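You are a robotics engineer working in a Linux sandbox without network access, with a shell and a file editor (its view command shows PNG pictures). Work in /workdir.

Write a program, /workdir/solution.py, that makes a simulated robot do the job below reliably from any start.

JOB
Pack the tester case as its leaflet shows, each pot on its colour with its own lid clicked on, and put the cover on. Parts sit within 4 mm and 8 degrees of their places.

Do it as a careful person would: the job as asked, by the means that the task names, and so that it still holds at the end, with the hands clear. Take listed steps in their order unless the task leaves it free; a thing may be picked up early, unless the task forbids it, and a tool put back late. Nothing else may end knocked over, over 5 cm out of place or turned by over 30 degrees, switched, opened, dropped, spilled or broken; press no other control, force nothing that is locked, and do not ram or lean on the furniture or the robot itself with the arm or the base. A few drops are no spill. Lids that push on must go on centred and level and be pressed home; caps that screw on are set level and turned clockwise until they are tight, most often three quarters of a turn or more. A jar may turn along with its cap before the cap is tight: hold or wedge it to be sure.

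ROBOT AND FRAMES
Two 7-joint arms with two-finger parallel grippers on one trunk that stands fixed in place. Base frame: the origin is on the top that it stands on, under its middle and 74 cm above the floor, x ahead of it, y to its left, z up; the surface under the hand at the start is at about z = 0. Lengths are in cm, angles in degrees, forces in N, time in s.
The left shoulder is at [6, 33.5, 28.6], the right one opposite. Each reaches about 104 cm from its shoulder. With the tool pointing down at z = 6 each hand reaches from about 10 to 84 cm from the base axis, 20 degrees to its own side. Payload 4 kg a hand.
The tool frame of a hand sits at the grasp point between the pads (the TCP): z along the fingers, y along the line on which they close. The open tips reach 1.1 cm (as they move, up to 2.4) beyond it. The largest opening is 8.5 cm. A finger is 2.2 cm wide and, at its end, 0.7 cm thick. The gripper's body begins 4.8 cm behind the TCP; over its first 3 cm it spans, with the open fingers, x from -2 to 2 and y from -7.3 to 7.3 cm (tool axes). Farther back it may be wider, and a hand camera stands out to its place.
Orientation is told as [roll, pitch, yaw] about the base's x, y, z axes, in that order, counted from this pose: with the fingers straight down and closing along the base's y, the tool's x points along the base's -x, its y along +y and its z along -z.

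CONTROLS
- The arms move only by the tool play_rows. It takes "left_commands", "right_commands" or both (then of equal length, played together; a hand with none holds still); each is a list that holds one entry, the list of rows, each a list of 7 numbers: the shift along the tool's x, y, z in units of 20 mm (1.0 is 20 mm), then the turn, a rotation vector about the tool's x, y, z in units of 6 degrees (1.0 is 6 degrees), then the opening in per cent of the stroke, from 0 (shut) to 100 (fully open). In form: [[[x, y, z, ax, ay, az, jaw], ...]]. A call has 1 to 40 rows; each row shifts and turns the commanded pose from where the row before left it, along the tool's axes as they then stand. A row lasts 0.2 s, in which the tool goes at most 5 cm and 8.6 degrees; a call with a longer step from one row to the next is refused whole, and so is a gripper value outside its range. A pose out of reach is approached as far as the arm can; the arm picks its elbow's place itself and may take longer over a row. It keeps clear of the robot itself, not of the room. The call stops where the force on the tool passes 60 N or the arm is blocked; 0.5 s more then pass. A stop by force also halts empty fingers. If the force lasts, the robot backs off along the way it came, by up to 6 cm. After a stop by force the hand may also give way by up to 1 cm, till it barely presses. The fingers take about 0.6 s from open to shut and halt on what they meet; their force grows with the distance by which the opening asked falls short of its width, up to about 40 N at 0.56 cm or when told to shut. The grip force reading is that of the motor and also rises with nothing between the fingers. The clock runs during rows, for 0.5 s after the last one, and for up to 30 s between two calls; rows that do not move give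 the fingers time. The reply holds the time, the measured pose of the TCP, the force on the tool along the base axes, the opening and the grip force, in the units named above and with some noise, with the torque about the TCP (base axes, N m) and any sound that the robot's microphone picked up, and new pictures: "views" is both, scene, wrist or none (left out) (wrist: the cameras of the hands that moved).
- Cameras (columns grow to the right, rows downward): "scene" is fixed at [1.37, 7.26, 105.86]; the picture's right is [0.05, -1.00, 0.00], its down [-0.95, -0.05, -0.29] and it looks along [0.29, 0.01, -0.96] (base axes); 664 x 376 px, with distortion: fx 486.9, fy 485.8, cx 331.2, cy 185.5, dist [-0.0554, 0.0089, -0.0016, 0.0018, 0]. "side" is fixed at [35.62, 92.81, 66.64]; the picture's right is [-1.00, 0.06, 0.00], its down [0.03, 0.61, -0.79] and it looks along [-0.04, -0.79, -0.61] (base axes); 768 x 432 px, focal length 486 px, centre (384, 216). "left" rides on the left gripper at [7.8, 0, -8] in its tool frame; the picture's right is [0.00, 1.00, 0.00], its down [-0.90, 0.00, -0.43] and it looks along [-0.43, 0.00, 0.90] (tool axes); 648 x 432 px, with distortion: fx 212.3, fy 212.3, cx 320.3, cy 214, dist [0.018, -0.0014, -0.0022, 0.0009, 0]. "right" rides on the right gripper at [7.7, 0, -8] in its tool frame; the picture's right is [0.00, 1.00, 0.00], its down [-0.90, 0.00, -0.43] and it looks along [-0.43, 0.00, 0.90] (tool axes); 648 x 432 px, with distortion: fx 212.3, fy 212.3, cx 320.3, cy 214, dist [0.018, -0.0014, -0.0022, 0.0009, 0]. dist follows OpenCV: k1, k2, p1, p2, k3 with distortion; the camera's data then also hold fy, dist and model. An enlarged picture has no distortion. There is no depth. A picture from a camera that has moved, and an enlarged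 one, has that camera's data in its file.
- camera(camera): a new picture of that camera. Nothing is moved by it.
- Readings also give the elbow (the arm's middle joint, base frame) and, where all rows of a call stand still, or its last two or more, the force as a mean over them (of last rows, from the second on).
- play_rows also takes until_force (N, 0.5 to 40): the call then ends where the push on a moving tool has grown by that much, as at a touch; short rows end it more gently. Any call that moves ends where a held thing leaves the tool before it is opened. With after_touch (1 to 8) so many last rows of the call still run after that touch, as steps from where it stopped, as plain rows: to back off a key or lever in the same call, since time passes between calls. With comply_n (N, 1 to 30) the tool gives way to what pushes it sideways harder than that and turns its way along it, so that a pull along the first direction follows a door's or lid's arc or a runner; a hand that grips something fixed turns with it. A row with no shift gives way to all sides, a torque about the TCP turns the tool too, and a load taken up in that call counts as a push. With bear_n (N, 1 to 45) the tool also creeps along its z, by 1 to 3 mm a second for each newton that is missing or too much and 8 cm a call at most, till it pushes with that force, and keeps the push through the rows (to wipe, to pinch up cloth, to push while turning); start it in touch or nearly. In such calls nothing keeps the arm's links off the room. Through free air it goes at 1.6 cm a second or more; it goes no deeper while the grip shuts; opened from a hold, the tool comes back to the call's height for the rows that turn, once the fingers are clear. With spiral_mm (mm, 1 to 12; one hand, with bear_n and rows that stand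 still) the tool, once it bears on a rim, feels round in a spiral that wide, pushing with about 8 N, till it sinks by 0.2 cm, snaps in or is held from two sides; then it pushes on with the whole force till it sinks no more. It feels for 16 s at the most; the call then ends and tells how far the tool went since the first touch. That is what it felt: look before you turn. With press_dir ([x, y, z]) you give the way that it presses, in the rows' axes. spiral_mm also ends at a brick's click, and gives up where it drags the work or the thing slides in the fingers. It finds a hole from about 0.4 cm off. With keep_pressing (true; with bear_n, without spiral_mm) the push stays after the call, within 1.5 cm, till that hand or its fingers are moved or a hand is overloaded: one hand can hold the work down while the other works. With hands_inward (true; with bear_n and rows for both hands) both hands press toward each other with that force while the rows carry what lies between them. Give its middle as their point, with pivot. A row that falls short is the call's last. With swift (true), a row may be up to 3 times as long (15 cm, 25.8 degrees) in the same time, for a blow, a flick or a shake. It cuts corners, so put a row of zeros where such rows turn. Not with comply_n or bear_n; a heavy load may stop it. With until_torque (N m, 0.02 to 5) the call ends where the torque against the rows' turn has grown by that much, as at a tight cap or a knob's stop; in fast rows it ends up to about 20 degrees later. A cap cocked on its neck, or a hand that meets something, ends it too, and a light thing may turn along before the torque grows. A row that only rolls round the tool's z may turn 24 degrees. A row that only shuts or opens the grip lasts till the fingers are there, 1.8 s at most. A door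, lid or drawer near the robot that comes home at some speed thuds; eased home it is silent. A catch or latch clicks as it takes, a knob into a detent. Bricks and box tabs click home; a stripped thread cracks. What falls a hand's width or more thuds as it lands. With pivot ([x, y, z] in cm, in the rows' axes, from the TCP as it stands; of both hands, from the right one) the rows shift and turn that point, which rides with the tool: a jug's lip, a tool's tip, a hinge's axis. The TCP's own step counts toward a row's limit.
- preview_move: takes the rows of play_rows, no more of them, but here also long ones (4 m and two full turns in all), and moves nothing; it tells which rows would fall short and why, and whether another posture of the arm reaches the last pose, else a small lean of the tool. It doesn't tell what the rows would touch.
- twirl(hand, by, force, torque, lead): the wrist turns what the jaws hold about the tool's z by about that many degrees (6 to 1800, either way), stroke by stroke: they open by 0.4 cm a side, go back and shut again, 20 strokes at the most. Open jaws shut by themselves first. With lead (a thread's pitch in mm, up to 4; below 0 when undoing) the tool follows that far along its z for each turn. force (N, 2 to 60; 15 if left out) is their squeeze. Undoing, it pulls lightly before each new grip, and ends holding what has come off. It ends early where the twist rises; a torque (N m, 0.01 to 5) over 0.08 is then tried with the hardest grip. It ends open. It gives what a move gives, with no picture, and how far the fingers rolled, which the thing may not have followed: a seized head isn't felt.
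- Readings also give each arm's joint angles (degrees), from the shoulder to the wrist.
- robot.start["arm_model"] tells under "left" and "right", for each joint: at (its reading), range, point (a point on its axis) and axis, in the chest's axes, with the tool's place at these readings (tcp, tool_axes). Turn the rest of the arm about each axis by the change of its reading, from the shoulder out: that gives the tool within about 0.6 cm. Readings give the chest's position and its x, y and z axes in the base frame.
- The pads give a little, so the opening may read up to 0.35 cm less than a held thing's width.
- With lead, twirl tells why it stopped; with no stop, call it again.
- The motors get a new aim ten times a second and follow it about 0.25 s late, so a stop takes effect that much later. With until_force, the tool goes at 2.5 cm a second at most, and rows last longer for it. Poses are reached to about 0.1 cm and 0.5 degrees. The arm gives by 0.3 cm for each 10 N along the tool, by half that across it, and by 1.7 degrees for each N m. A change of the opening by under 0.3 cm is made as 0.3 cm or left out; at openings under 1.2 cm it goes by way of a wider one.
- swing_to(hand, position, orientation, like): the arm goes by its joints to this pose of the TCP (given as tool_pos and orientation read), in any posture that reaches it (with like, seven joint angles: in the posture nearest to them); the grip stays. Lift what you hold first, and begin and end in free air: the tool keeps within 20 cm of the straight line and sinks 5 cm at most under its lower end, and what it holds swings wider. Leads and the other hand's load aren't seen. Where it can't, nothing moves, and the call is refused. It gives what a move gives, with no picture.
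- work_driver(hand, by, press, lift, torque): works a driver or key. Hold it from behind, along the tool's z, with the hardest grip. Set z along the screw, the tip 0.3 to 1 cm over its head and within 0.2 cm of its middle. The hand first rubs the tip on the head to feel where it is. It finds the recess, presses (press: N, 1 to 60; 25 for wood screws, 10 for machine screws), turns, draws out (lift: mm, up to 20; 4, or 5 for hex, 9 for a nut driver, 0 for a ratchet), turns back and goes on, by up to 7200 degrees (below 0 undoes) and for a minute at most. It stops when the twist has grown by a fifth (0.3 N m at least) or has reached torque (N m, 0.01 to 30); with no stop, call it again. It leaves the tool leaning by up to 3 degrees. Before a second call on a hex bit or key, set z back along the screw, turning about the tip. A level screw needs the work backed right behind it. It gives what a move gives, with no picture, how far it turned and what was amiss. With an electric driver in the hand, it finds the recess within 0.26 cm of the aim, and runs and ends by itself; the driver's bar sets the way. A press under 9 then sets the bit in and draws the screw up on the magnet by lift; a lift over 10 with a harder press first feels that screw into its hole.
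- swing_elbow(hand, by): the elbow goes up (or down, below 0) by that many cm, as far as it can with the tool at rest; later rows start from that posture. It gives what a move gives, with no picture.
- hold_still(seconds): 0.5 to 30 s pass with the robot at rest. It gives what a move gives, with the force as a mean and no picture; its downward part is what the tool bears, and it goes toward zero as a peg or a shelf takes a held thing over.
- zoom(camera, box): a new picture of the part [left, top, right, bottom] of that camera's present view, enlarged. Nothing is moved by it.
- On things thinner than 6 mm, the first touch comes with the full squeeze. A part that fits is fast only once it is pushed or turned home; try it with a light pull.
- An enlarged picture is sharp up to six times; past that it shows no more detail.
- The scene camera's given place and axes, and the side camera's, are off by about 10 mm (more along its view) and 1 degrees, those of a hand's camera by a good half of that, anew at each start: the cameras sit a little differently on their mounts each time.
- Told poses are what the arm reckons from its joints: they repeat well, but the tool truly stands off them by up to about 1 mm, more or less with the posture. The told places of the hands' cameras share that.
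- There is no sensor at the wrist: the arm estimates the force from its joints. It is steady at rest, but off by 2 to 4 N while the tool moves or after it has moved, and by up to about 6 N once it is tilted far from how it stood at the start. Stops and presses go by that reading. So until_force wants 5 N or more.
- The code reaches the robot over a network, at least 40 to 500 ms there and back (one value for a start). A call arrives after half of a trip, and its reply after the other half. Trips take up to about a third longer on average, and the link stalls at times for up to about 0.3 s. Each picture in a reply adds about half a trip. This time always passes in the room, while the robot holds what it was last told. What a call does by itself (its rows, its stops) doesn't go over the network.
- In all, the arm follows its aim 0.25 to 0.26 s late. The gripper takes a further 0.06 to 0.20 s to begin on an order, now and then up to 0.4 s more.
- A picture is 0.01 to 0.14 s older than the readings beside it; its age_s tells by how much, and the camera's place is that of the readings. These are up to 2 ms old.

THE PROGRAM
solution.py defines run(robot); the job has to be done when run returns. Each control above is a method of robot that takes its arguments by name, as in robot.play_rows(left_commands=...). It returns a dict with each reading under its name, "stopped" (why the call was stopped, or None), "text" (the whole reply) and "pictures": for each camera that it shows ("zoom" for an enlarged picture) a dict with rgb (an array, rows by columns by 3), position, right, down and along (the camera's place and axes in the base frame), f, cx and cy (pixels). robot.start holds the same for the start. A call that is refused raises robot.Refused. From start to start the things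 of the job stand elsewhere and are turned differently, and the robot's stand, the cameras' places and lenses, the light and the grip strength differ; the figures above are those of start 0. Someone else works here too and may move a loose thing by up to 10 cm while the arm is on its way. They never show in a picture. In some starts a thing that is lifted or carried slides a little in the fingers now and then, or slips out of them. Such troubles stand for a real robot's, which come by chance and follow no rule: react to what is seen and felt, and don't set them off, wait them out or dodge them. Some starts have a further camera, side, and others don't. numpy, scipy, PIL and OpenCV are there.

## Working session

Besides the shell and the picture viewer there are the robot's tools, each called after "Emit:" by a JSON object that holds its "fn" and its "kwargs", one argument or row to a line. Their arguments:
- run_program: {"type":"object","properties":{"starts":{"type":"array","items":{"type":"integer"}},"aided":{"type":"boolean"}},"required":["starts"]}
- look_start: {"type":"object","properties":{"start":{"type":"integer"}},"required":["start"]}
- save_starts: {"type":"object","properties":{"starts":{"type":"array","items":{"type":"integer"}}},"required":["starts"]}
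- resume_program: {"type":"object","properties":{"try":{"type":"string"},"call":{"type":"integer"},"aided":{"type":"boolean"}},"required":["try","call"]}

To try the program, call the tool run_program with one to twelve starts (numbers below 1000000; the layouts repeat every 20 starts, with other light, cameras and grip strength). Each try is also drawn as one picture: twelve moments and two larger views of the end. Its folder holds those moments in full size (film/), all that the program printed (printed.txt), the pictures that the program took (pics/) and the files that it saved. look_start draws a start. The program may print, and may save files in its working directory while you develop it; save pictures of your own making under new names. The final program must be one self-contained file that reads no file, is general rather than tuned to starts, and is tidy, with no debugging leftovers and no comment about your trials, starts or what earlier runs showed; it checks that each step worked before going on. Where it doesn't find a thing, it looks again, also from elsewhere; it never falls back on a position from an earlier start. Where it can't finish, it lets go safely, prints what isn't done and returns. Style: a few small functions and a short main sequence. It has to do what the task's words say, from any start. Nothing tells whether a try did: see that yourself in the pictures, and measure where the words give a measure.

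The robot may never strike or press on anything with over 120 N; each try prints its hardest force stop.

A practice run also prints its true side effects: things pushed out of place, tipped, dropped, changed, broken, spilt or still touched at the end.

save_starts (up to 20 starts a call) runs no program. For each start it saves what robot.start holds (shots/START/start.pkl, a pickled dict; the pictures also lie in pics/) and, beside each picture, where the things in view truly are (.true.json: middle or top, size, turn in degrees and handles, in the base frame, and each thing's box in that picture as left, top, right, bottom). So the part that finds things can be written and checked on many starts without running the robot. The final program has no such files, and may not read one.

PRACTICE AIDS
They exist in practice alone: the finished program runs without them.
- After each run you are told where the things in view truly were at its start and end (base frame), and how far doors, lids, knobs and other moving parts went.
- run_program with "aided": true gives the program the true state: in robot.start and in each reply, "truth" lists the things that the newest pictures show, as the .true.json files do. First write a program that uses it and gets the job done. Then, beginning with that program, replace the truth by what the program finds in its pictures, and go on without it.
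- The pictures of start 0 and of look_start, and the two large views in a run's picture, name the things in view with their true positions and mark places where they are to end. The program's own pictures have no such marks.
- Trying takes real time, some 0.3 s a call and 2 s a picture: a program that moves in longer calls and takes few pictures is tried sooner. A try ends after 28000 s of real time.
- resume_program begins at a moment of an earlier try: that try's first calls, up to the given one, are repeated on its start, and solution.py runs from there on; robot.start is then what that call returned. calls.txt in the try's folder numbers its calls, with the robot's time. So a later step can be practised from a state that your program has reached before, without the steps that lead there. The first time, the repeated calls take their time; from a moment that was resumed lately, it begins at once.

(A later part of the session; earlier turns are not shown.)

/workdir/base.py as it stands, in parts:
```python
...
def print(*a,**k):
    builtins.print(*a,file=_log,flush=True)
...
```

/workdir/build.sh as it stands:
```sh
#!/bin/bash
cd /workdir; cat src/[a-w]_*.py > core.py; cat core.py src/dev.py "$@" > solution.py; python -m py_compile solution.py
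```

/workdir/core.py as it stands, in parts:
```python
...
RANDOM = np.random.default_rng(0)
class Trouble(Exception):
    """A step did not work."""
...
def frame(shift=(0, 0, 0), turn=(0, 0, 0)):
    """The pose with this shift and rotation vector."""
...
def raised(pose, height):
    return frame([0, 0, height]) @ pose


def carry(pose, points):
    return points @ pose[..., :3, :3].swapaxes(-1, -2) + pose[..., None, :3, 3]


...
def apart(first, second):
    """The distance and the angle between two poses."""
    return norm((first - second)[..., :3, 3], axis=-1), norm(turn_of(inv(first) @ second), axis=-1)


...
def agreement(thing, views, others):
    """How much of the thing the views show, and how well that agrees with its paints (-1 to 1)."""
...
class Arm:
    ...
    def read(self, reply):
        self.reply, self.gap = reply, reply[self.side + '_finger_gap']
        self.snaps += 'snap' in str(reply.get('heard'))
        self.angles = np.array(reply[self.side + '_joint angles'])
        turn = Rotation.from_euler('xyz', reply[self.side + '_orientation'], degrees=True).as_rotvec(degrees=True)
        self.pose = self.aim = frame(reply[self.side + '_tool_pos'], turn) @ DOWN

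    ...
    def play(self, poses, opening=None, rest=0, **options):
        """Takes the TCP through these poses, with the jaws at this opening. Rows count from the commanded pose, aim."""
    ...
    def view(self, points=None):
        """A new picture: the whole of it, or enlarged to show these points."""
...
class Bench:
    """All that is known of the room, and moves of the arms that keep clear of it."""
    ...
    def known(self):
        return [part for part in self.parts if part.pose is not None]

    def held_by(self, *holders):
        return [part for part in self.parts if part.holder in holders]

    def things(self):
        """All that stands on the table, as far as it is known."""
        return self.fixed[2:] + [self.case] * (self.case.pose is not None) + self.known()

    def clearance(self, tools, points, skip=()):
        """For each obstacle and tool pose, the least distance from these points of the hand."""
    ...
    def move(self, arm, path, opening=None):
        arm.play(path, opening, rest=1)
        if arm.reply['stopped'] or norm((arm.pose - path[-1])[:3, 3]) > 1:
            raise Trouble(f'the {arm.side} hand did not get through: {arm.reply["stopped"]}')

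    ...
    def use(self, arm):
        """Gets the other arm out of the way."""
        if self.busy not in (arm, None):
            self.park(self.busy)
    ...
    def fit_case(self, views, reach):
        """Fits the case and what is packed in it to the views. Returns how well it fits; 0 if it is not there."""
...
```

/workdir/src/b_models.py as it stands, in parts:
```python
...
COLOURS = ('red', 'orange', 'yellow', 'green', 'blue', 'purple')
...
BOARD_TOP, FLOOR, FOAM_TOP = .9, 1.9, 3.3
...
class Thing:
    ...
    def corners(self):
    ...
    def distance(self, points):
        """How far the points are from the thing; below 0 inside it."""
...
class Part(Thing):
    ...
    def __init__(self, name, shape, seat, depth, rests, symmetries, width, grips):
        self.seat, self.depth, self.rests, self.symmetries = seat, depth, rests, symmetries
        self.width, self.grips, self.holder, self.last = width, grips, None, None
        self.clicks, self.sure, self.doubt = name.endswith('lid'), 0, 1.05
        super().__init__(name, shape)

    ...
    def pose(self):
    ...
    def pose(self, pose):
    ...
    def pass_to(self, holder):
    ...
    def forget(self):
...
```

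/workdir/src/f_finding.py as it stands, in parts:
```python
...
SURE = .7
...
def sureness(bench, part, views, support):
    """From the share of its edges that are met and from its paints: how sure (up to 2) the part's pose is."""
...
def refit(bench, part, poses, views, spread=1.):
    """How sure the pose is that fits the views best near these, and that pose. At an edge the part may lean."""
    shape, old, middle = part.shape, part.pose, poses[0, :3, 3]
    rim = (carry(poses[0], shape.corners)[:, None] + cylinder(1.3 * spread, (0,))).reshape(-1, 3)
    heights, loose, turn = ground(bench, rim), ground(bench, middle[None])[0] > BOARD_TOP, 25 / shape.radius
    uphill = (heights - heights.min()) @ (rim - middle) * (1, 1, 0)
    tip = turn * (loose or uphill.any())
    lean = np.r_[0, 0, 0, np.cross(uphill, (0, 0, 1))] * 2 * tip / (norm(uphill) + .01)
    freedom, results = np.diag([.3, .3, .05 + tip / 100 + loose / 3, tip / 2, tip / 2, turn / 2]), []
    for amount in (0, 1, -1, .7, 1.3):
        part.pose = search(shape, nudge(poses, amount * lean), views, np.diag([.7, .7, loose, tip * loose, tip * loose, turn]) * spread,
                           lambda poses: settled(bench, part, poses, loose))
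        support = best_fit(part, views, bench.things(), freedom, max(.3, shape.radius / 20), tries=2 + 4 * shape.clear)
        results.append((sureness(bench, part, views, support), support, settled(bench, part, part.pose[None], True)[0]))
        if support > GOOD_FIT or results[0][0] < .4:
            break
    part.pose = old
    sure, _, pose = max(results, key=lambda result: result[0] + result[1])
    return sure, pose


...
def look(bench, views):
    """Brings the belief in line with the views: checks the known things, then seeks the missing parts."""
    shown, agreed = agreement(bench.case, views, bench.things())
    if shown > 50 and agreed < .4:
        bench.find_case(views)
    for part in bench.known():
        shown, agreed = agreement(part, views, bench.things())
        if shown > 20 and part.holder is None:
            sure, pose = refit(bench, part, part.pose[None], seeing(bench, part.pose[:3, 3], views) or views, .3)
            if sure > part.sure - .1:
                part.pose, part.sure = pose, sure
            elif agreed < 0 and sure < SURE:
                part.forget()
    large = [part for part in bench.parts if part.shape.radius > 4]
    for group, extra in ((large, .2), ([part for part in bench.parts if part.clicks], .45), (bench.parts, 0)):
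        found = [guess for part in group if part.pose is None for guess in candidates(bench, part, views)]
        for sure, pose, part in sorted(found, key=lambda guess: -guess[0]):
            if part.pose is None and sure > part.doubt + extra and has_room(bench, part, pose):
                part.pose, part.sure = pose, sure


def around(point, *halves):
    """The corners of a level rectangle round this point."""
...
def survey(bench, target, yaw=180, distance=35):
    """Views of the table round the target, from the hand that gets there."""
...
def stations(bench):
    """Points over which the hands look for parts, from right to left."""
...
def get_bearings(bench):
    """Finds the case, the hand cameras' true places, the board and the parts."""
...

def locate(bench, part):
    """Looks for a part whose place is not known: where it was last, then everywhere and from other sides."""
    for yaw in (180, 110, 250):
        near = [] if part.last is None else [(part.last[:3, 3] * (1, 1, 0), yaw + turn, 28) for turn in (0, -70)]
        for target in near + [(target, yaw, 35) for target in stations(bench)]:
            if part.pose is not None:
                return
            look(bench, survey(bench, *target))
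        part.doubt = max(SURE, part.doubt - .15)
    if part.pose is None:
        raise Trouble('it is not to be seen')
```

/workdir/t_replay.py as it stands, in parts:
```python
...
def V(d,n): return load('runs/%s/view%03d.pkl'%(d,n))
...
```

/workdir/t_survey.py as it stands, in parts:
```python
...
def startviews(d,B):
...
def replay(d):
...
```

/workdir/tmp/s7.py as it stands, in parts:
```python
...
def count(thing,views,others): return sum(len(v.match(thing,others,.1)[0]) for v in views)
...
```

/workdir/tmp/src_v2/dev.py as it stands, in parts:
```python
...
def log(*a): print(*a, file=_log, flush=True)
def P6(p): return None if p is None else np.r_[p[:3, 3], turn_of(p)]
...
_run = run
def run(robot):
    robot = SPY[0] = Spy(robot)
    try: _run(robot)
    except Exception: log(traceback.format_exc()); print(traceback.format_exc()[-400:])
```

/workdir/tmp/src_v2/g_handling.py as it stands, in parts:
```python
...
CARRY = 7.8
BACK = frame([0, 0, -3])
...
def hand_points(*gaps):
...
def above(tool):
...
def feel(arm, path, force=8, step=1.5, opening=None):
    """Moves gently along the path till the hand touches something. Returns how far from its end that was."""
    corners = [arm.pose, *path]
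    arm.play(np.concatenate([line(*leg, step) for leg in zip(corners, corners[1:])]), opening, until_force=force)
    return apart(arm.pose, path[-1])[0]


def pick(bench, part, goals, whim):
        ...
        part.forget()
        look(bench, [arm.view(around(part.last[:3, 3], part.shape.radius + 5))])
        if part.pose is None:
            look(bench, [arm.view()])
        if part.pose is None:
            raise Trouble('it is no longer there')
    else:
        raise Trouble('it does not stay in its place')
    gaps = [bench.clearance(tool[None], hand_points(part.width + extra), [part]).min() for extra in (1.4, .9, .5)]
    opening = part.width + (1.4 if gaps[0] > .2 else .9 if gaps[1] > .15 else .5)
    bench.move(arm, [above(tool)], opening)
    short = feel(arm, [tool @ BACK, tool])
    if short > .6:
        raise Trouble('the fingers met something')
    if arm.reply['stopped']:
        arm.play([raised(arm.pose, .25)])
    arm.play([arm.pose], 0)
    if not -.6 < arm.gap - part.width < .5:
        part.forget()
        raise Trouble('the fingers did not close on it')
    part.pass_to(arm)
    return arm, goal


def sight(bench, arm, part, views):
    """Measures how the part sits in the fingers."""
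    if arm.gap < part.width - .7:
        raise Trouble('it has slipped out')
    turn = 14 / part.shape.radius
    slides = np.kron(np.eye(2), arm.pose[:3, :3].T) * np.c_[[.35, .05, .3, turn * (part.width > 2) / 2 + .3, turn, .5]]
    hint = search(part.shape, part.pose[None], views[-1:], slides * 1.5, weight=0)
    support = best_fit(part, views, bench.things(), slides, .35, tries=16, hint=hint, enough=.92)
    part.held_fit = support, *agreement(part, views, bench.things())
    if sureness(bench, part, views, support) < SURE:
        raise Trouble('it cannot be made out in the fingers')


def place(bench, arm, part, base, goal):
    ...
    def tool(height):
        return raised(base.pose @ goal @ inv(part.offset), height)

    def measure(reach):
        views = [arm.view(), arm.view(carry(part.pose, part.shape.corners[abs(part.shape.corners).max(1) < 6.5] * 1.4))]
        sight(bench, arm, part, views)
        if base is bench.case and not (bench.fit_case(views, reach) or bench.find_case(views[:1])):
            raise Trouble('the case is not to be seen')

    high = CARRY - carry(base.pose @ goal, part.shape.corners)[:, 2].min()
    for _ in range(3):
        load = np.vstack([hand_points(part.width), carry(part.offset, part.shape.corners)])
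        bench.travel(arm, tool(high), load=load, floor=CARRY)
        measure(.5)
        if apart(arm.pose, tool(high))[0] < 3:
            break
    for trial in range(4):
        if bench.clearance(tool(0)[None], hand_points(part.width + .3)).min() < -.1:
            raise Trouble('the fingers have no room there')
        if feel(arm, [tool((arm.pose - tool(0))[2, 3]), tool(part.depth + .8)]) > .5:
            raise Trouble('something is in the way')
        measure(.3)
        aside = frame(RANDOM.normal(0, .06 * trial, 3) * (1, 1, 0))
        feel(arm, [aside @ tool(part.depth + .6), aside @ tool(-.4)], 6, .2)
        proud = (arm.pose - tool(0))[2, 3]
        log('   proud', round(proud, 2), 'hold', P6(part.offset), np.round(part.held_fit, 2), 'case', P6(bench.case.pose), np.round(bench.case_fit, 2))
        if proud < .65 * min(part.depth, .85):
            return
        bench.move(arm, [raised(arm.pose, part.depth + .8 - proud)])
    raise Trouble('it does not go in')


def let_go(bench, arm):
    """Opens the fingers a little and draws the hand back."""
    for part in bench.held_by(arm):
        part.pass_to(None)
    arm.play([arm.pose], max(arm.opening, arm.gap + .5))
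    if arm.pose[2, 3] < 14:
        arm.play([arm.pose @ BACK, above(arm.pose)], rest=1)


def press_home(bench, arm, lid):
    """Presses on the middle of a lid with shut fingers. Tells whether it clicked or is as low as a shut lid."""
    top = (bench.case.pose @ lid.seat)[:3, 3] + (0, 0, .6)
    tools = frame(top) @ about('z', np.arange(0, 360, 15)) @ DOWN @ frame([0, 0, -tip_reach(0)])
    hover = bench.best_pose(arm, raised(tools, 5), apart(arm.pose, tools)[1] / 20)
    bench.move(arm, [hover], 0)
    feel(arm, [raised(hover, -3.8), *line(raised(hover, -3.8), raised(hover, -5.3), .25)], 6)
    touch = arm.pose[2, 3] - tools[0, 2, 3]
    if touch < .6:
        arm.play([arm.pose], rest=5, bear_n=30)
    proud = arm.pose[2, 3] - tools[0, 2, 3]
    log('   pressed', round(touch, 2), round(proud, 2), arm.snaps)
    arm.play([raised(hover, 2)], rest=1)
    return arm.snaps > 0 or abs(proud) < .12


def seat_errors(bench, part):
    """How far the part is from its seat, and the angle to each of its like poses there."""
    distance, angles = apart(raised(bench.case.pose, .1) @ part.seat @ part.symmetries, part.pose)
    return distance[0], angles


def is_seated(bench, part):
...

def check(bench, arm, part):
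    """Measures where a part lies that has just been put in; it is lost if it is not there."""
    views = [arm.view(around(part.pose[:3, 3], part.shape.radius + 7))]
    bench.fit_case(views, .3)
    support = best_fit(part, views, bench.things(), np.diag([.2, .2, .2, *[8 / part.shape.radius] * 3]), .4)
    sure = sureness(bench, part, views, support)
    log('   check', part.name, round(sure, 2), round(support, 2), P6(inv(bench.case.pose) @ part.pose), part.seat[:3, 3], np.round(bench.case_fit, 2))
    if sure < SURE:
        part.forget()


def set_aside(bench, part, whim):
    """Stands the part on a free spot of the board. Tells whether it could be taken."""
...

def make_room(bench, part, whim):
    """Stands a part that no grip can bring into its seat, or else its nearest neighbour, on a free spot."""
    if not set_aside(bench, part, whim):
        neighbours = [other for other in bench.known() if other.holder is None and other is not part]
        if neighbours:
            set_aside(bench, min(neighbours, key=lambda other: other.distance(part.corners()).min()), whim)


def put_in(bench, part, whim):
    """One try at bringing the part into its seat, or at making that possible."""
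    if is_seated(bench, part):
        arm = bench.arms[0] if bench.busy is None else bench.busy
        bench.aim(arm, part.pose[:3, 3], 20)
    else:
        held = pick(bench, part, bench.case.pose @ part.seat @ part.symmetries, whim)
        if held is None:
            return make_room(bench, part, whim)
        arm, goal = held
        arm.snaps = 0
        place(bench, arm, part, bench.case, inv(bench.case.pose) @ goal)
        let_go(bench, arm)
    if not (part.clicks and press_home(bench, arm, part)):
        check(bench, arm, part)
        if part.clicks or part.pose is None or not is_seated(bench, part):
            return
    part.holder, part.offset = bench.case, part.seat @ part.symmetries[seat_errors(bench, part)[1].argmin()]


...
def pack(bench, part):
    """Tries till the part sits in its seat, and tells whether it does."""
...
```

```bash
cd /workdir && python - <<'E'
def sub(f,a,b,n=1):
    s=open(f).read(); assert s.count(a)>=1,(f,a); open(f,'w').write(s.replace(a,b) if n==0 else s.replace(a,b,n))
F='src/f_finding.py'
sub(F,"    for amount in (0, 1, -1, .7, 1.3):\n","    for amount, reach in ((0, 1), (1, 1), (-1, 1), (0, 2.5), (.7, 1.5), (1.3, 1)):\n")
sub(F,"max(.3, shape.radius / 20), tries","max(.3 * reach, shape.radius / 20), tries")
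sub(F,"for group, extra in ((large, .2), ([part for part in bench.parts if part.clicks], .45), (bench.parts, 0)):","for group, least in ((large, 1.25), ([part for part in bench.parts if part.clicks], 1.45), (bench.parts, 0)):")
sub(F,"sure > part.doubt + extra and","sure > max(least, part.doubt) and")
s=open(F).read(); a=s.index('def locate')
s=s[:a]+'''def locate(bench, part, yaw):
    """Looks for a part whose place is not known: where it was last, then everywhere."""
    near = [] if part.last is None else [(part.last[:3, 3] * (1, 1, 0), yaw + turn, 28) for turn in (0, -70)]
    for target in near + [(target, yaw, 35) for target in stations(bench)]:
        if part.pose is None:
            look(bench, survey(bench, *target))
    if part.pose is None:
        raise Trouble('it is not to be seen')
'''
open(F,'w').write(s)
sub('src/b_models.py',"name.endswith('lid'), 0, 1.05","name.endswith('lid'), 0, .85")
G='src/g_handling.py'
sub(G,"    corners = [arm.pose, *path]\n","    corners = [arm.aim, *path]\n")
sub(G,'''    gaps = [bench.clearance(tool[None], hand_points(part.width + extra), [part]).min() for extra in (1.4, .9, .5)]
    opening = part.width + (1.4 if gaps[0] > .2 else .9 if gaps[1] > .15 else .5)
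    bench.move(arm, [above(tool)], opening)
    short = feel(arm, [tool @ BACK, tool])
    if short > .6:
        raise Trouble('the fingers met something')
    if arm.reply['stopped']:
        arm.play([raised(arm.pose, .25)])
    arm.play([arm.pose], 0)
''','''    openings = part.width + np.array([1.4, .9, .5])
    gaps = np.array([bench.clearance(tool[None], hand_points(opening), [part]).min() for opening in openings])
    bench.move(arm, [above(tool)], openings[np.argmax(gaps >= min(.2, gaps[-1] - .03))])
    if feel(arm, [tool @ BACK, tool]) > .35:
        raise Trouble('the fingers met something')
    if arm.reply['stopped']:
        arm.play([raised(arm.pose, .25)])
    arm.play([arm.aim], 0)
''')
sub(G,'''    part.held_fit = support, *agreement(part, views, bench.things())
    if sureness(bench, part, views, support) < SURE:
''','''    part.held_fit = support, *agreement(part, views, bench.things())  # DEBUG
    if max(sureness(bench, part, views, support), support) < SURE:
''')
sub(G,'''        proud = (arm.pose - tool(0))[2, 3]
        log('   proud',''','''        if proud() > enough:
            log('   spiral from', round(proud(), 2), arm.pose[:3, 3])
            arm.play([arm.aim], rest=1, bear_n=8, spiral_mm=3)
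            log('   spiral', arm.reply['text'][:300])
        log('   proud',''')
sub(G,"round(proud, 2), 'hold'","round(proud(), 2), 'hold'")
sub(G,'''        if proud < .65 * min(part.depth, .85):
            return
        bench.move(arm, [raised(arm.pose, part.depth + .8 - proud)])
''','''        if proud() < enough:
            return
        bench.move(arm, [raised(arm.pose, part.depth + .8 - proud())])
''')
sub(G,"tool((arm.pose - tool(0))[2, 3])","tool(proud())")
sub(G,'''    def measure(reach):''','''    def proud():
        return (arm.pose - tool(0))[2, 3]

    def measure(reach):''')
sub(G,"    high = CARRY - carry(base.pose @ goal, part.shape.corners)[:, 2].min()\n","    high, enough = CARRY - carry(base.pose @ goal, part.shape.corners)[:, 2].min(), .65 * min(part.depth, .85)\n")
sub(G,"aside = frame(RANDOM.normal(0, .06 * trial, 3) * (1, 1, 0))","aside = frame(RANDOM.normal(0, .06 * trial, 3) * (1, 1, 0) + JOG(trial, base is bench.case))")
sub(G,"    arm.play([arm.pose], max(arm.opening, arm.gap + .5))","    arm.play([arm.aim], max(arm.opening, arm.gap + .5))")
sub(G,"arm.play([arm.pose], rest=5, bear_n=30)","arm.play([arm.aim], rest=5, bear_n=30)")
sub(G,'''    distance, angles = apart(raised(bench.case.pose, .1) @ part.seat @ part.symmetries, part.pose)
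    return distance[0], angles
''','''    seat = bench.case.pose @ part.seat
    x, y, z = (part.pose - seat)[:3, 3]
    return norm([x, y, max(z - .1, 0)]), apart(seat @ part.symmetries, part.pose)[1]
''')
s=open(G).read(); a=s.index('def make_room'); b=s.index('def put_in')
s=s[:a]+'''def make_room(bench, part, whim):
    """Stands a part that no grip can bring into its seat, or else a thing beside it, on a free spot."""
    gaps = {other: other.distance(part.corners()).min() for other in bench.known() if other.holder is None}
    for other in sorted(gaps, key=lambda other: (other is not part, gaps[other])):
        if gaps[other] < 7 and set_aside(bench, other, whim):
            return
    part.forget()
    raise Trouble('no grip gets at it')


'''+s[b:]
s=s.replace('''        if held is None:
            return make_room(bench, part, whim)
''','''        if held is None:
            return make_room(bench, part, whim) if whim else part.forget()
''')
s=s.replace('''                locate(bench, part)
''','''                part.doubt = 1.05 - .05 * attempt
                locate(bench, part, (180, 180, 110, 250)[attempt % 4])
''')
a=s.index('def run(')
s=s[:a]+'''def inspect(bench):
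    """Looks once more at what is packed. What has left its seat is to be packed again."""
    views = survey(bench, bench.case.pose[:3, 3] + (0, 0, FOAM_TOP), distance=25)
    if views and bench.fit_case(views, .4):
        for part in bench.held_by(bench.case)[len(COLOURS):]:
            part.pass_to(None)
            check(bench, part, views)
            if part.pose is not None and is_seated(bench, part):
                part.pass_to(bench.case)


def run(robot):
    bench = Bench(robot)
    *contents, cover = bench.parts
    contents = [part for part in contents if not any(word in part.name for word in SKIP)]  # DEBUG
    try:
        get_bearings(bench)
        if all(pack(bench, part) for part in contents):
            inspect(bench)
            all(pack(bench, part) for part in [*contents, cover])
        bench.use(None)
    except Trouble as trouble:
        print(trouble)
    left = [part.name for part in bench.parts if part.holder is not bench.case]
    print('Not done: ' + ', '.join(left) if left else 'The case is packed and covered.')
'''
s=s.replace('''def check(bench, arm, part):
    """Measures where a part lies that has just been put in; it is lost if it is not there."""
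    views = [arm.view(around(part.pose[:3, 3], part.shape.radius + 7))]
    bench.fit_case(views, .3)
''','''def check(bench, part, views):
    """Measures where a part lies that has been put in; it is lost if it is not there."""
''')
s=s.replace('''        check(bench, arm, part)
''','''        views = [arm.view(around(part.pose[:3, 3], part.shape.radius + 7))]
        bench.fit_case(views, .3)
        check(bench, part, views)
''')
open(G,'w').write(s)
open('src/dev.py','a').write('''
def JOG(trial, on):
    a = RANDOM.random() * 7; j = np.array([np.cos(a), np.sin(a), 0]) * JOG_SIZE * (trial == 0) * on
    if j.any(): log('   jog', j)
    return j
JOG_SIZE = .25
''')
E
./build.sh && sed -n '/^def put_in/,/^def recover/p' src/g_handling.py
```

```text
def put_in(bench, part, whim):
    """One try at bringing the part into its seat, or at making that possible."""
    if is_seated(bench, part):
        arm = bench.arms[0] if bench.busy is None else bench.busy
        bench.aim(arm, part.pose[:3, 3], 20)
    else:
        held = pick(bench, part, bench.case.pose @ part.seat @ part.symmetries, whim)
        if held is None:
            return make_room(bench, part, whim) if whim else part.forget()
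        arm, goal = held
        arm.snaps = 0
        place(bench, arm, part, bench.case, inv(bench.case.pose) @ goal)
        let_go(bench, arm)
    if not (part.clicks and press_home(bench, arm, part)):
        views = [arm.view(around(part.pose[:3, 3], part.shape.radius + 7))]
        bench.fit_case(views, .3)
        check(bench, part, views)
        if part.clicks or part.pose is None or not is_seated(bench, part):
            return
    part.holder, part.offset = bench.case, part.seat @ part.symmetries[seat_errors(bench, part)[1].argmin()]


def recover(bench):
```

Emit:
{"fn": "run_program", "kwargs": {
  "starts": [24,26,32,31],
  "aided": true
}}

```text
start 24: the program ran to its end; ended at 1167 s after 483 calls; force stops 0; side effects: none; picture: runs/016_start24/film.png
truly, at the start (base frame, cm): red tester middle [25.2, -23.9, 2.9], turned 75.0 degrees; orange tester middle [14.2, 16.5, 2.0], turned 171.0 degrees; yellow tester middle [28.0, -10.3, 2.9], turned 120.0 degrees; green tester middle [15.7, -1.4, 2.0], turned 132.0 degrees; blue tester middle [32.7, -3.7, 2.9], turned -81.0 degrees; purple tester middle [17.0, -13.9, 1.8], turned -91.0 degrees; mini roller middle [37.2, 31.1, 3.4], turned 7.0 degrees; mini brush middle [45.7, 26.8, 1.5], turned -88.0 degrees; mini roller middle [47.8, 18.5, 3.4], turned -19.0 degrees; mini brush middle [50.3, 29.4, 1.5], turned 78.0 degrees; swatch book middle [47.2, 50.6, 1.6], turned 81.0 degrees; case cover middle [26.8, 52.5, 4.8], turned -6.0 degrees; red lid middle [46.8, -13.0, 1.5], turned -114.0 degrees; orange lid middle [49.6, -21.6, 1.5], turned -33.0 degrees; yellow lid middle [47.6, 4.0, 1.5], turned -41.0 degrees; green lid middle [42.3, -20.1, 1.5], turned -134.0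 degrees
truly, at the end (base frame, cm): red tester middle [39.3, 23.8, 3.9], turned -60.0 degrees; orange tester middle [39.0, 18.5, 3.9], turned 120.0 degrees; yellow tester middle [38.7, 13.1, 3.9], turned 1.0 degrees; green tester middle [33.9, 24.2, 3.9], turned -46.0 degrees; blue tester middle [33.5, 18.8, 3.9], turned -59.0 degrees; purple tester middle [33.2, 13.5, 3.9], turned 132.0 degrees; mini roller middle [32.9, 7.7, 4.4], turned -164.0 degrees; mini brush middle [24.0, 11.2, 3.9], turned -94.0 degrees; mini roller middle [38.3, 7.4, 4.4], turned -34.0 degrees; mini brush middle [24.6, 22.1, 3.9], turned -95.0 degrees; swatch book middle [28.4, 16.5, 4.3], turned -93.0 degrees; case cover middle [31.9, 16.0, 6.0], turned -94.0 degrees; red lid middle [39.3, 23.8, 5.7], turned -45.0 degrees; orange lid middle [39.0, 18.5, 5.7], turned 32.0 degrees; yellow lid middle [38.7, 13.1, 5.7], turned 175.0 degrees; green lid middle [33.9, 24.2, 5.7], turned -49.0 degrees
purple pot: it found no way there; nothing moved
The case is packed and covered.

start 26: the program ran to its end; ended at 261 s after 104 calls; force stops 0; side effects: none; picture: runs/016_start26/film.png
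truly, at the start (base frame, cm): red tester middle [24.8, -31.3, 1.8], turned 3.0 degrees; orange tester middle [13.2, -11.3, 2.0], turned 143.0 degrees; yellow tester middle [27.2, -18.5, 2.9], turned -130.0 degrees; green tester middle [19.1, -3.1, 2.5], turned 96.0 degrees; blue tester middle [33.9, -2.8, 2.9], turned 157.0 degrees; purple tester middle [19.0, -18.7, 2.4], turned -172.0 degrees; mini roller middle [45.7, 10.1, 3.4], turned -100.0 degrees; mini brush middle [47.0, 32.0, 1.5], turned -94.0 degrees; mini roller middle [51.4, 5.7, 3.4], turned -125.0 degrees; mini brush middle [50.7, 26.8, 1.5], turned -93.0 degrees; swatch book middle [48.1, 51.4, 1.6], turned 118.0 degrees; case cover middle [31.7, 44.3, 5.0], turned -90.0 degrees; red lid middle [33.1, -25.9, 1.5], turned -54.0 degrees; orange lid middle [49.2, -9.6, 1.5], turned 7.0 degrees; yellow lid middle [48.7, -3.7, 1.5], turned -90.0 degrees; green lid middle [36.6, -10.0, 1.5], turned -145.0 degrees
truly, at the end (base frame, cm): red tester middle [24.8, -31.3, 1.8], turned 3.0 degrees; orange tester middle [13.2, -11.3, 2.0], turned 143.0 degrees; yellow tester middle [27.2, -18.5, 2.9], turned -130.0 degrees; green tester middle [19.1, -3.1, 2.5], turned 96.0 degrees; blue tester middle [33.9, -2.8, 2.9], turned 157.0 degrees; purple tester middle [19.0, -18.7, 2.4], turned -172.0 degrees; mini roller middle [45.7, 10.1, 3.4], turned -100.0 degrees; mini brush middle [47.0, 32.0, 1.5], turned -94.0 degrees; mini roller middle [51.4, 5.7, 3.4], turned -125.0 degrees; mini brush middle [50.7, 26.8, 1.5], turned -93.0 degrees; swatch book middle [48.1, 51.4, 1.6], turned 118.0 degrees; case cover middle [31.7, 44.3, 5.0], turned -90.0 degrees; red lid middle [35.2, -18.6, 1.5], turned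 42.0 degrees; orange lid middle [49.2, -9.6, 1.5], turned 7.0 degrees; yellow lid middle [48.7, -3.7, 1.5], turned -90.0 degrees; green lid middle [36.6, -10.0, 1.5], turned -145.0 degrees
red pot: no grip gets at it
red pot: no grip gets at it
red pot: no grip gets at it
red pot: no grip gets at it
red pot: no grip gets at it
red pot: no grip gets at it
Not done: red pot, orange pot, yellow pot, green pot, blue pot, purple pot, red lid, orange lid, yellow lid, green lid, blue lid, purple lid, roller, roller, swatch book, brush, brush, cover

start 32: the program ran to its end; ended at 1202 s after 479 calls; force stops 0; side effects: none; picture: runs/016_start32/film.png
truly, at the start (base frame, cm): red tester middle [27.2, -11.5, 2.9], turned 63.0 degrees; orange tester middle [23.0, -5.2, 2.9], turned -164.0 degrees; yellow tester middle [27.8, -22.5, 2.9], turned 101.0 degrees; green tester middle [7.1, -14.7, 2.0], turned 15.0 degrees; blue tester middle [32.7, -3.7, 2.9], turned -81.0 degrees; purple tester middle [15.8, -8.8, 2.0], turned -155.0 degrees; mini roller middle [49.7, 3.0, 3.4], turned 137.0 degrees; mini brush middle [38.5, 30.0, 1.5], turned -178.0 degrees; mini roller middle [47.9, 35.8, 3.4], turned 91.0 degrees; mini brush middle [48.2, 19.9, 1.5], turned -3.0 degrees; swatch book middle [48.2, 45.3, 1.6], turned -93.0 degrees; case cover middle [28.9, 45.5, 5.0], turned -16.0 degrees; red lid middle [38.3, -26.7, 1.5], turned -106.0 degrees; orange lid middle [45.6, -26.8, 1.5], turned -139.0 degrees; yellow lid middle [46.5, -2.7, 1.5], turned 94.0 degrees; green lid middle [43.0, -10.6, 1.5], turned -36.0 degrees
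truly, at the end (base frame, cm): red tester middle [38.6, 23.7, 3.9], turned -62.0 degrees; orange tester middle [38.5, 18.3, 3.9], turned -154.0 degrees; yellow tester middle [38.2, 13.0, 3.9], turned -12.0 degrees; green tester middle [33.1, 23.9, 3.9], turned -13.0 degrees; blue tester middle [33.0, 18.5, 3.9], turned -63.0 degrees; purple tester middle [32.8, 13.2, 3.9], turned 148.0 degrees; mini roller middle [38.2, 7.2, 4.4], turned 113.0 degrees; mini brush middle [23.8, 10.4, 4.1], turned -91.0 degrees; mini roller middle [32.8, 7.4, 4.4], turned -86.0 degrees; mini brush middle [23.9, 21.5, 3.9], turned -92.0 degrees; swatch book middle [28.0, 15.9, 4.0], turned -91.0 degrees; case cover middle [31.7, 15.6, 6.0], turned -91.0 degrees; red lid middle [38.6, 23.7, 5.7], turned 119.0 degrees; orange lid middle [38.5, 18.3, 5.7], turned -95.0 degrees; yellow lid middle [38.2, 13.0, 5.7], turned 0.0 degrees; green lid middle [33.1, 23.9, 5.7], turned 41.0 degrees
purple lid: the fingers did not close on it
The case is packed and covered.

start 31: the program ran to its end; ended at 1066 s after 441 calls; force stops 0; side effects: none; picture: runs/016_start31/film.png
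truly, at the start (base frame, cm): red tester middle [16.1, -30.5, 2.9], turned 6.0 degrees; orange tester middle [16.1, -10.2, 2.9], turned 78.0 degrees; yellow tester middle [27.3, -21.0, 2.9], turned 125.0 degrees; green tester middle [18.5, -17.4, 2.9], turned 178.0 degrees; blue tester middle [27.7, -8.7, 2.9], turned -81.0 degrees; purple tester middle [0.4, -11.1, 2.0], turned -37.0 degrees; mini roller middle [44.7, 12.5, 3.4], turned 127.0 degrees; mini brush middle [40.7, 21.8, 1.5], turned -88.0 degrees; mini roller middle [41.2, 3.7, 3.4], turned 149.0 degrees; mini brush middle [45.7, 21.8, 1.5], turned -93.0 degrees; swatch book middle [44.1, 39.4, 1.6], turned -75.0 degrees; case cover middle [26.7, 39.3, 5.0], turned -90.0 degrees; red lid middle [44.3, -17.2, 1.5], turned 126.0 degrees; orange lid middle [36.8, -24.4, 1.5], turned 45.0 degrees; yellow lid middle [45.2, -6.0, 1.5], turned -61.0 degrees; green lid middle [32.7, -31.7, 1.5], turned -21.0 degrees
truly, at the end (base frame, cm): red tester middle [33.7, 18.8, 3.9], turned -124.0 degrees; orange tester middle [33.6, 13.3, 3.9], turned 50.0 degrees; yellow tester middle [33.6, 7.9, 3.9], turned 15.0 degrees; green tester middle [28.3, 18.8, 3.9], turned -101.0 degrees; blue tester middle [28.1, 13.4, 3.9], turned -57.0 degrees; purple tester middle [28.3, 8.0, 3.9], turned 123.0 degrees; mini roller middle [33.5, 2.2, 4.4], turned 108.0 degrees; mini brush middle [19.0, 16.2, 3.9], turned -90.0 degrees; mini roller middle [28.1, 2.2, 4.4], turned 116.0 degrees; mini brush middle [18.9, 5.0, 3.9], turned -89.0 degrees; swatch book middle [23.2, 10.5, 4.0], turned -90.0 degrees; case cover middle [26.7, 10.6, 6.0], turned 90.0 degrees; red lid middle [33.7, 18.8, 5.7], turned -85.0 degrees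; orange lid middle [33.6, 13.3, 5.7], turned -145.0 degrees; yellow lid middle [33.6, 7.9, 5.7], turned -96.0 degrees; green lid middle [28.3, 18.8, 5.7], turned 63.0 degrees
The case is packed and covered.
```

```bash
cd /workdir; for s in 24 32; do echo == $s; grep -E "^PART|proud|check|pressed|TROUBLE|SLID|lost|jog|spiral" runs/016_start$s/log.txt | sed -E 's/ hold \[[^]]*\]//; s/^   spiral (time|left|right).*//' | cut -c1-150 | sed -n '/PART blue pot 0/,$p' | tr '\n' '|' | sed 's/|PART/\nPART/g' | sed -E 's/ +/ /g' | cut -c1-420; done; grep -A12 -m1 "spiral from" runs/016_start24/log.txt | cut -c1-400
```

```text
== 24
PART blue pot 0 [ 32.64 -3.58 2.91 -0. -0. -112.47]| sight SLID [-0.11 0.18 0.29] [ 0. -1. -1.] [ 0.91 72.35 0.53] TRUE-err [-0.06 0.26 0.01] tilt 1/0| jog [-0.12 -0.22 0. ]| proud -0.05 [ 0.92 73.3 0.53] case [31.52 15.57 0.14 0. 0. -0.7 ] [ 0.74 53.62 1. ]| check blue pot 1.38 0.89 [ 1.28 2.62 3.92 -0.52 -0.17 -103.63] [1.4 2.8 3.9] [ 0.63 53.4 1. ]
PART purple pot 0 [ 16.93 -13.73 1.75 128.81 -3.89 -124.6 ]|TROUBLE it found no way there; nothing moved| proud 0.05 [ 0.9 64.35 0.67] case [31.56 15.55 0.1 0. 0. -0.39] [ 0.63 53.4 1. ]
PART purple pot 1 None| jog [-0.2 -0.15 0. ]| proud -0.16 [ 0.96 64.43 0.69] case [31.55 15.37 0.24 0. 0. 0.53] [ 0.58 34.01 1. ]| check purple pot 1.39 0.83 [ 1.26 -2.8 3.86 -1.87 0.66 -10.42] [ 1.4 -2.6 3.9] [ 0.53 38.04 1. ]
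PART red lid 0 [ 46.7 -12.79 1.53 0. 0. 119.24]| jog [0.05 0.24 0. ]| spiral from 0.81 [38.47 23.95 8.79]|| proud 0.14 [ 0.96 87.75 0.98] case [31.51 15.38 0.12 0. 0. 0.04] [ 0.57 29.76 1. ]| pressed 0.06 -0.13 1
PART orange lid 0 [ 49.56 -21.44 1.53 0. 0. 6.9 ]| jog [0.22 0.13 0. ]| spiral from 0.95 [38.54 18.42 8.73]|| proud 0.3 [ 0.96 84.58 0.97] case [31.55 15.33 0.01 0. 0. 0.42] [ 0.58 24.93 1. ]| pressed 0.16 -0.05 1
PART yellow lid 0 [47.54 4.14 1.5 0. 0. 79.58]| jog [-0.07 0.24 0. ]| spiral from 0.82 [38.37 13.03 8.71]|| proud 0.2 [ 0.94 87.78 1. ] case [31.54 15.39 0.06 0. 0. 0.43] [ 0.51 33.32 1. ]| pressed 0.08 -0.09 1
PART green lid 0 [ 42.3 -20.01 1.52 0. 0. 6.53]| jog [0.21 0.14 0. ]| spiral from 0.74 [33.14 23.88 8.82]|| proud -0.02 [ 0.93 87.14 1. ] case [31.56 15.53 0.09 0. 0. 0.22] [ 0.69 29.47 1. ]| pressed 0.07 -0.1 1
PART blue lid 0 [39.23 -5.01 1.52 0. 0. 57.75]| jog [0.14 0.21 0. ]| spiral from 0.91 [33.25 18.64 8.75]|| proud 0.48 [ 0.94 86.89 1. ] case [31.71 15.57 0.04 0. 0. 0.24] [ 0.66 40.6 1. ]| pressed 0.09 -0.07 1
PART purple lid 0 [ 41.56 -26.92 1.61 -1.49 0.44 18.35]| jog [-0.24 -0.07 0. ]| spiral from 0.71 [32.87 13.13 8.47]|| proud 0.04 [ 0.89 79.15 0.98] case [31.7 15.65 0.06 0. 0. 0.01] [ 0.69 33.38 1. ]| pressed 0.06 -0.1 1
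PART roller 0 [47.72 18.65 3.4 0. 0. 14.14]| jog [-0.07 0.24 0. ]| spiral from 1.41 [38.48 7.73 8.15]|| proud 0.01 [ 0.93 72.34 0.12] case [31.68 15.71 0.1 0. 0. -0.01] [ 0.82 23.83 1. ]| check roller 1.32 0.96 [ 6.65 -8.22 4.49 -0.23 1.57 -135.38] [ 6.8 -8.3 4.4] [ 0.78 29.06 1. ]
PART roller 0 [37.14 31.22 3.49 0. 0. 59.33]| jog [-0.19 0.16 0. ]| spiral from 1.42 [32.9 7.32 8.17]|| proud 0.06 [ 0.91 66.26 0.08] case [31.7 15.78 0.08 0. 0. -0.02] [ 0.77 33.85 1. ]| check roller 1.39 0.96 [ 1.35 -8.28 4.52 -0.2 1.08 -105.02] [ 1.4 -8.3 4.4] [ 0.8 26.06 1. ]
PART swatch book 0 [ 47.09 50.78 1.7 -1.09 -0.25 -99.27]| jog [-0.02 0.25 0. ]| proud 0.23 [ 0.99 251.88 0.89] case [31.63 15.76 0.04 0. 0. -0.14] [ 0.74 33.02 1. ]| check swatch book 1.84 0.99 [-3.6 0.28 4.24 2.21 -1.63 89.84] [-3.63 0. 4. ] [ 0.75 26.07 1. ]
PART swatch book 1 [27.98 16.05 4.27 2.21 -1.63 89.78]| jog [0.06 0.24 0. ]| spiral from 0.45 [28.16 16.1 7.03]|| proud 0.2 [ 0.99 252.95 0.89] case [31.58 15.74 0.05 0. 0. -0.18] [ 0.75 35.8 1. ]| check swatch book 1.84 0.99 [-3.64 0.2 4.24 1.82 -1.59 90.9 ] [-3.63 0. 4. ] [ 0.76 25.99 1. ]
PART brush 0 [50.31 29.59 1.51 0. 0. 78.24]| jog [0.23 0.11 0. ]| spiral from 0.39 [24.27 21.54 6.88]|| proud -0.17 [ 0.9 62.57 0.51] case [31.65 15.79 0.02 0. 0. -0.5 ] [ 0.57 14.57 1. ]| check brush 1.54 0.86 [ -7.61 5.78 3.71 -0.69 -0.29 -91.34] [-7.73 5.5 3.9 ] [ 0.65 20.27 1. ]
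PART brush 1 [ 24.29 21.74 3.71 -0.7 -0.29 -92. ]| jog [ 0.05 -0.25 0. ]| spiral from 0.45 [24.59 22.73 6.94]|| proud -0.13 [ 0.9 52.15 0.52] case [31.89 16.08 -0.04 0. 0. -1.81] [ 0.48 11.22 1. ]| check brush 1.41 0.87 [ -7.81 5.52 3.71 1.61 0.1 -91.33] [-7.73 5.5 3.9 ] [ 0.68 15.08 1. ]
PART brush 0 [ 45.59 26.9 1.53 0. 0. -89.38]| jog [-0.18 0.17 0. ]| spiral from 0.68 [24. 11.69 6.71]|| proud -0.03 [ 0.95 50.57 0.65] case [32.02 16.23 -0. 0. 0. -2.44] [ 0.61 22.96 1. ]| check brush 1.59 0.94 [ -7.66 -5.63 3.83 0.81 1.25 -90.36] [-7.73 -5.5 3.9 ] [ 0.6 21.84 1. ]| check red lid 1.79 0.83 [ 6.83 8.11 5.8 1.02 -1.98 136. ] [6.8 8.2 5.7] [ 0.73 68.67 1. ]| check orange lid 1.91 0.98 [ 6.82 2.78 5.92 1
PART cover 0 [26.77 52.57 4.99 -1.87 -1.85 -5.87]| jog [0.25 0.02 0. ]| spiral from 1.1 [32.42 16.18 11.87]|| proud -0.03 [ 0.8 112.09 0.23] case [31.86 16.27 -0.02 0. 0. -2.59] [ 0.69 35.36 1. ]| check cover 1.53 0.79 [ -0.12 -0.08 5.96 0.59 -0.56 -90.01] [0. 0. 6.] [ 0.73 26.58 0.44]|
== 32
PART blue pot 0 [ 32.65 -3.74 2.9 -0. -0. -132.08]| jog [ 0.04 -0.25 0. ]| spiral from 1.38 [33. 17.85 7.46]|| proud 0.01 [ 0.97 73.97 0.47] case [31.64 15.24 0.01 0. 0. 0.06] [ 0.81 52.78 1. ]| check blue pot 1.42 0.95 [ 1.38 2.87 3.96 1.46 -0.03 -105.49] [1.4 2.8 3.9] [ 0.78 53.45 1. ]
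PART purple pot 0 [ 15.81 -8.86 2.03 0. 0. 162.29]| jog [-0.06 0.24 0. ]| spiral from 1.45 [32.97 12.93 7.47]|| proud 0.06 [ 0.96 69.35 0.64] case [31.63 15.24 0. 0. 0. 0.13] [ 0.62 34.43 1. ]| check purple pot 1.48 0.93 [ 1.38 -2.63 3.98 -0.52 0.36 105.61] [ 1.4 -2.6 3.9] [ 0.64 38.83 1. ]
PART red lid 0 [ 38.17 -26.76 1.64 -1.45 -0.72 119.86]| jog [ 0. -0.25 0. ]| spiral from 0.85 [38.47 23.22 8.82]|| proud 0.05 [ 0.92 87.96 0.97] case [31.57 15.23 0.05 0. 0. 0.17] [ 0.66 32.4 1. ]| pressed -0.15 -0.22 1
PART orange lid 0 [ 45.38 -26.86 1.68 2.13 0.6 -137.01]| jog [ 0.19 -0.16 0. ]| proud 0.2 [ 0.78 85.02 0.99] case [31.62 15.28 0.11 0. 0. 0.05] [ 0.71 23.55 1. ]| pressed -0.09 -0.27 1
PART yellow lid 0 [ 46.41 -2.75 1.5 0. 0. -45.49]| jog [0.09 0.24 0. ]| spiral from 0.93 [38.57 12.83 8.7 ]|| proud 0.26 [ 0.94 85.86 1. ] case [31.56 15.3 0.03 0. 0. 0.26] [ 0.63 35.76 1. ]| pressed -0.01 -0.18 1
PART green lid 0 [ 42.95 -10.6 1.52 0. 0. -4.15]| jog [0.15 0.2 0. ]| spiral from 0.91 [33.32 23.82 8.7 ]|| proud 0.26 [ 0.9 89. 0.98] case [31.65 15.29 0.02 0. 0. 0.16] [ 0.69 32.79 1. ]| pressed -0.02 -0.18 1
PART blue lid 0 [ 41.14 -3.67 1.51 0. 0. 151.89]| jog [-0.21 -0.13 0. ]| spiral from 0.78 [32.73 18.15 8.7 ]|| proud 0.09 [ 0.89 89.14 0.99] case [31.72 15.32 0.09 0. 0. -0.04] [ 0.7 37.74 1. ]| pressed -0.08 -0.25 1
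PART purple lid 0 [ 50.92 -11.43 1.64 -2.46 2.66 -89.38]|TROUBLE the fingers did not close on it
PART purple lid 1 None| jog [ 0.17 -0.19 0. ]| spiral from 0.84 [33.54 12.23 8.99]|| proud 0.26 [ 0.94 92.33 1. ] case [31.54 15.31 0.03 0. 0. 0.07] [ 0.85 36.58 1. ]| pressed 0.0 -0.19 1
PART roller 0 [ 49.6 2.98 3.39 -0. -0. -99.26]| jog [0.25 0.01 0. ]| spiral from 1.39 [38.6 7.09 8.17]|| proud -0.0 [ 0.92 71.08 0.22] case [31.54 15.44 0.1 0. 0. -0.33] [ 0.66 25.14 1. ]| check roller 1.34 0.96 [ 6.72 -8.23 4.49 -0.17 0.93 -120.33] [ 6.8 -8.3 4.4] [ 0.67 29.38 1. ]
PART roller 0 [47.81 35.74 3.42 0. 0. 14.12]| jog [0.2 0.15 0. ]| spiral from 1.27 [33.1 7.23 7.93]|| proud 0.06 [ 0.91 72.65 -0.02] case [31.54 15.35 0.03 0. 0. -0.09] [ 0.77 27.78 1. ]| check roller 1.44 0.97 [ 1.49 -8.3 4.42 0.1 0.64 -165.1 ] [ 1.4 -8.3 4.4] [ 0.9 25.11 1. ]
PART swatch book 0 [48.14 45.28 1.61 0. 0. 87.06]| jog [ 0.25 -0.04 0. ]| spiral from 0.47 [28.28 15.26 6.9 ]|| proud -0.05 [ 0.99 258.71 0.81] case [31.61 15.29 0.03 0. 0. 0.04] [ 0.7 28.45 1. ]| check swatch book 1.82 0.98 [-3.5 -0. 3.96 0.38 0.54 90.02] [-3.63 0. 4. ] [ 0.76 28.35 1. ]
PART brush 0 [48.15 19.76 1.75 0.03 -2.87 -5.84]| sight SLID [-0.08 -0.02 0.37] [-0. -3. 0.] [ 0.94 72.44 0.24] TRUE-err [ 0.04 0.01 -0.01] tilt 2/3| jog [0.14 0.21 0. ]| spiral from 0.45 [24.35 21.66 7.01]|| proud -0.1 [ 0.94 73.2 0.35] case [31.89 15.27 -0.04 0. 0. -0.67] [ 0.75 26.34 1. ]| check brush 1.49 0.84 [ -7.86 5.87 3.71 0.34 -1.5 -90.36] [-7.73 5.5 3.9 ] [ 0.42 25.4 1. ]
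PART brush 1 [ 23.93 21.55 3.68 0.32 -1.51 -91.65]| jog [0.25 0.05 0. ]| spiral from 0.51 [24.32 22.01 6.75]|| proud -0.01 [ 0.9 67.69 0.32] case [31.69 15.69 -0.03 0. 0. -1.26] [ 0.73 25.14 1. ]| check brush 1.41 0.83 [ -7.94 5.47 3.99 1.13 0.46 -90.69] [-7.73 5.5 3.9 ] [ 0.73 25.1 1. ]
PART brush 0 [ 38.44 29.96 1.6 -0. -0. -178.03]
PART brush 1 None| proud -0.11 [ 0.8 72.58 0.64] case [31.66 15.7 -0.1 0. 0. -1.44] [ 0.73 25.1 1. ]
PART brush 2 [ 45.13 31.27 1.4 -0.41 -0. -178.34]| jog [0.19 0.16 0. ]| proud 0.14 [ 0.95 68.75 0.37] case [31.51 15.6 0.09 0. 0. -1.34] [ 0.65 12.73 1. ]| check brush 1.48 0.86 [ -7.68 -5.54 4.13 -0.18 -1.39 -89.21] [-7.73 -5.5 3.9 ] [ 0.55 15.64 1. ]| check red lid 1.83 0.87 [ 6.82 8.19 5.67 1.22 -3.43 105.79] [6.8 8.2 5.7] [ 0.67 68.9 1. ]| check orange lid 0.71 0.95 [ 6.8 2.77 5.78 0.35 -2.88 136.16] [6.8 2.8 5.7
PART cover 0 [ 28.84 45.4 5.09 0.2 -0.12 164.1 ]| sight SLID [0.18 0.14 0.45] [ 0. 1. -1.] [ 0.65 115.97 0.32] TRUE-err [-0.11 -0.12 0.09] tilt 2/0| jog [ 0.14 -0.21 0. ]| proud 0.01 [ 0.75 113.89 0.33] case [31.51 15.66 0.04 0. 0. -1.31] [ 0.73 37.86 1. ]| check cover 1.66 0.88 [ 0.14 -0.09 5.91 -0.26 -0.35 89.76] [0. 0. 6.] [ 0.78 26.83 0.85]|
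   spiral from 1.37 [38.7  18.01  7.67]
  [86] 189.9 play_ l n=2 {'bear_n': 8} [38.48, 18.13, 6.33] [0.1, -14.6, 60.2] F [0.0, -0.3, 0.7] gap 3.51 stopped in row 2 (left hand): it sank and bears again, or is held from two sides; the commanded pose is now the measured one 
   spiral time_s: 189.9
left_tool_pos: [38.48, 18.13, 6.33]
left_orientation: [0.1, -14.6, 60.2]
left_wrist_force: [0.0, -0.3, 0.7]
left_mean force: [0.48, 0.0, 5.67]
left_wrist_torque: [0.06, 0.03, -0.02]
left_finger_gap: 3.51
left_grip_force: 33.7
left_joint angles: [48.3, 31.9, 15.5, 122.6, 13.4, 28.5, 72.
   proud 0.03 hold [   0.37    0.16    2.37  -21.45 -163.93    3.15] [ 0.95 65.53  0.64] case [31.6  15.51  0.02  0.    0.   -0.01] [ 0.76 82.31  0.92]
  [87] 190.8 play_ l n=1  [38.48, 18.14, 6.32] [0.1, -14.6, 60.2] F [0.5, 0.1, -0.2] gap 4.0  
```

```bash
cd /workdir && for s in 24 31 32; do echo == $s; grep -E "sight" runs/016_start$s/log.txt | grep -oE "TRUE-err \[[^]]*\]" | tr -d '[]' | awk '{n++; for(i=2;i<=4;i++){s[i]+=$i; q[i]+=$i*$i}} END{for(i=2;i<=4;i++) printf "%.2f±%.2f ", s[i]/n, sqrt(q[i]/n-(s[i]/n)^2); print n}'; done; cat > tmp/s9.py <<'E'
import sys; sys.path.insert(0,'/workdir')
from t_survey import *
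old=core.Bench.find_case
def fc(self,views):
    r=old(self,views); print('  ',views[0].file[-7:-4],views[0].side,round(views[0].f),round(r,2),P6(self.case.pose)); return r
core.Bench.find_case=fc
B,views,i,t1=replay(sys.argv[1]); print([P6(a.mount) for a in B.arms],P6(B.case.pose))
vs=startviews(sys.argv[1],B)[3:]
for v in vs:
    if v.f>215 and agreement(B.case,[v],[B.case])[0]>40:
        p=B.case.pose; s=B.fit_case([v],.3); print(v.file[-7:-4],v.side,round(s,2),P6(B.case.pose)-P6(p)); B.case.pose=p
print([P6(V(sys.argv[1],k).arm.mount) for k in (22,30,40,60,90)])
E
python tmp/s9.py 016_start24
```

```text
== 24
-0.08±0.06 0.15±0.07 0.05±0.07 38
== 31
-0.03±0.04 0.04±0.07 0.04±0.08 34
== 32
-0.03±0.05 -0.06±0.05 0.02±0.08 36
   002 left 212 0.84 [31.17 14.74 -0.46 -0.65 -0.13 -0.02]
   007 right 212 0.81 [32.79 16.    0.04  0.03 -0.63 -0.33]
   009 right 212 0 [32.79 16.    0.04  0.03 -0.63 -0.33]
   015 left 212 0 [32.79 16.    0.04  0.03 -0.63 -0.33]
   017 left 212 0.83 [31.14 14.81 -0.38 -0.35 -0.01 -0.02]
   019 left 212 0.81 [31.06 14.55 -0.4  -0.34  0.35 -0.18]
   003 right 218 0.92 [30.82 15.34  0.42  0.66  0.48 -0.54]
   004 right 380 0.9 [31.24 16.25  0.43  0.64 -0.46 -0.6 ]
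   005 right 218 0.86 [32.2  16.08  0.46  0.2  -0.77 -0.53]
   006 right 296 0.87 [32.5  15.09  0.44 -0.61 -0.47 -0.53]
   011 left 294 0.9 [31.5  16.18 -0.48  0.62 -0.2   0.09]
   012 left 218 0.88 [30.97 15.58 -0.5   0.28  0.29 -0.01]
   013 left 424 0.9 [31.2  14.77 -0.45 -0.3   0.3   0.02]
   014 left 218 0.92 [32.02 14.89 -0.51 -0.54 -0.03 -0.03]
[array([-0.43,  0.09, -0.53,  0.48, -0.31, -0.22]), array([ 0.38,  0.24,  0.66, -0.67,  0.05, -0.63])] [31.65 15.44  0.    0.    0.    0.06]
003 right 0.9 [ 0.01 -0.01 -0.03  0.    0.   -0.04]
004 right 0.9 [-0.   -0.02 -0.01  0.    0.   -0.04]
005 right 0.87 [ 0.01  0.01  0.    0.    0.   -0.  ]
006 right 0.87 [-0.03 -0.05  0.02  0.    0.    0.01]
011 left 0.9 [-0.   -0.01 -0.03  0.    0.    0.11]
012 left 0.88 [-0.01  0.   -0.02  0.    0.   -0.  ]
013 left 0.9 [-0.02 -0.03  0.02  0.    0.    0.03]
014 left 0.92 [ 0.    0.03 -0.02  0.    0.   -0.03]
018 left 0.9 [-0.02 -0.    0.04  0.    0.    0.05]
020 left 0.88 [-0.01 -0.08  0.02  0.    0.    0.04]
[array([-0.43,  0.09, -0.53,  0.49, -0.33, -0.18]), array([-0.43,  0.09, -0.53,  0.49, -0.33, -0.18]), array([-0.43,  0.09, -0.53,  0.49, -0.33, -0.18]), array([ 0.37,  0.23,  0.66, -0.68,  0.05, -0.61]), array([ 0.37,  0.23,  0.66, -0.68,  0.05, -0.61])]
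```

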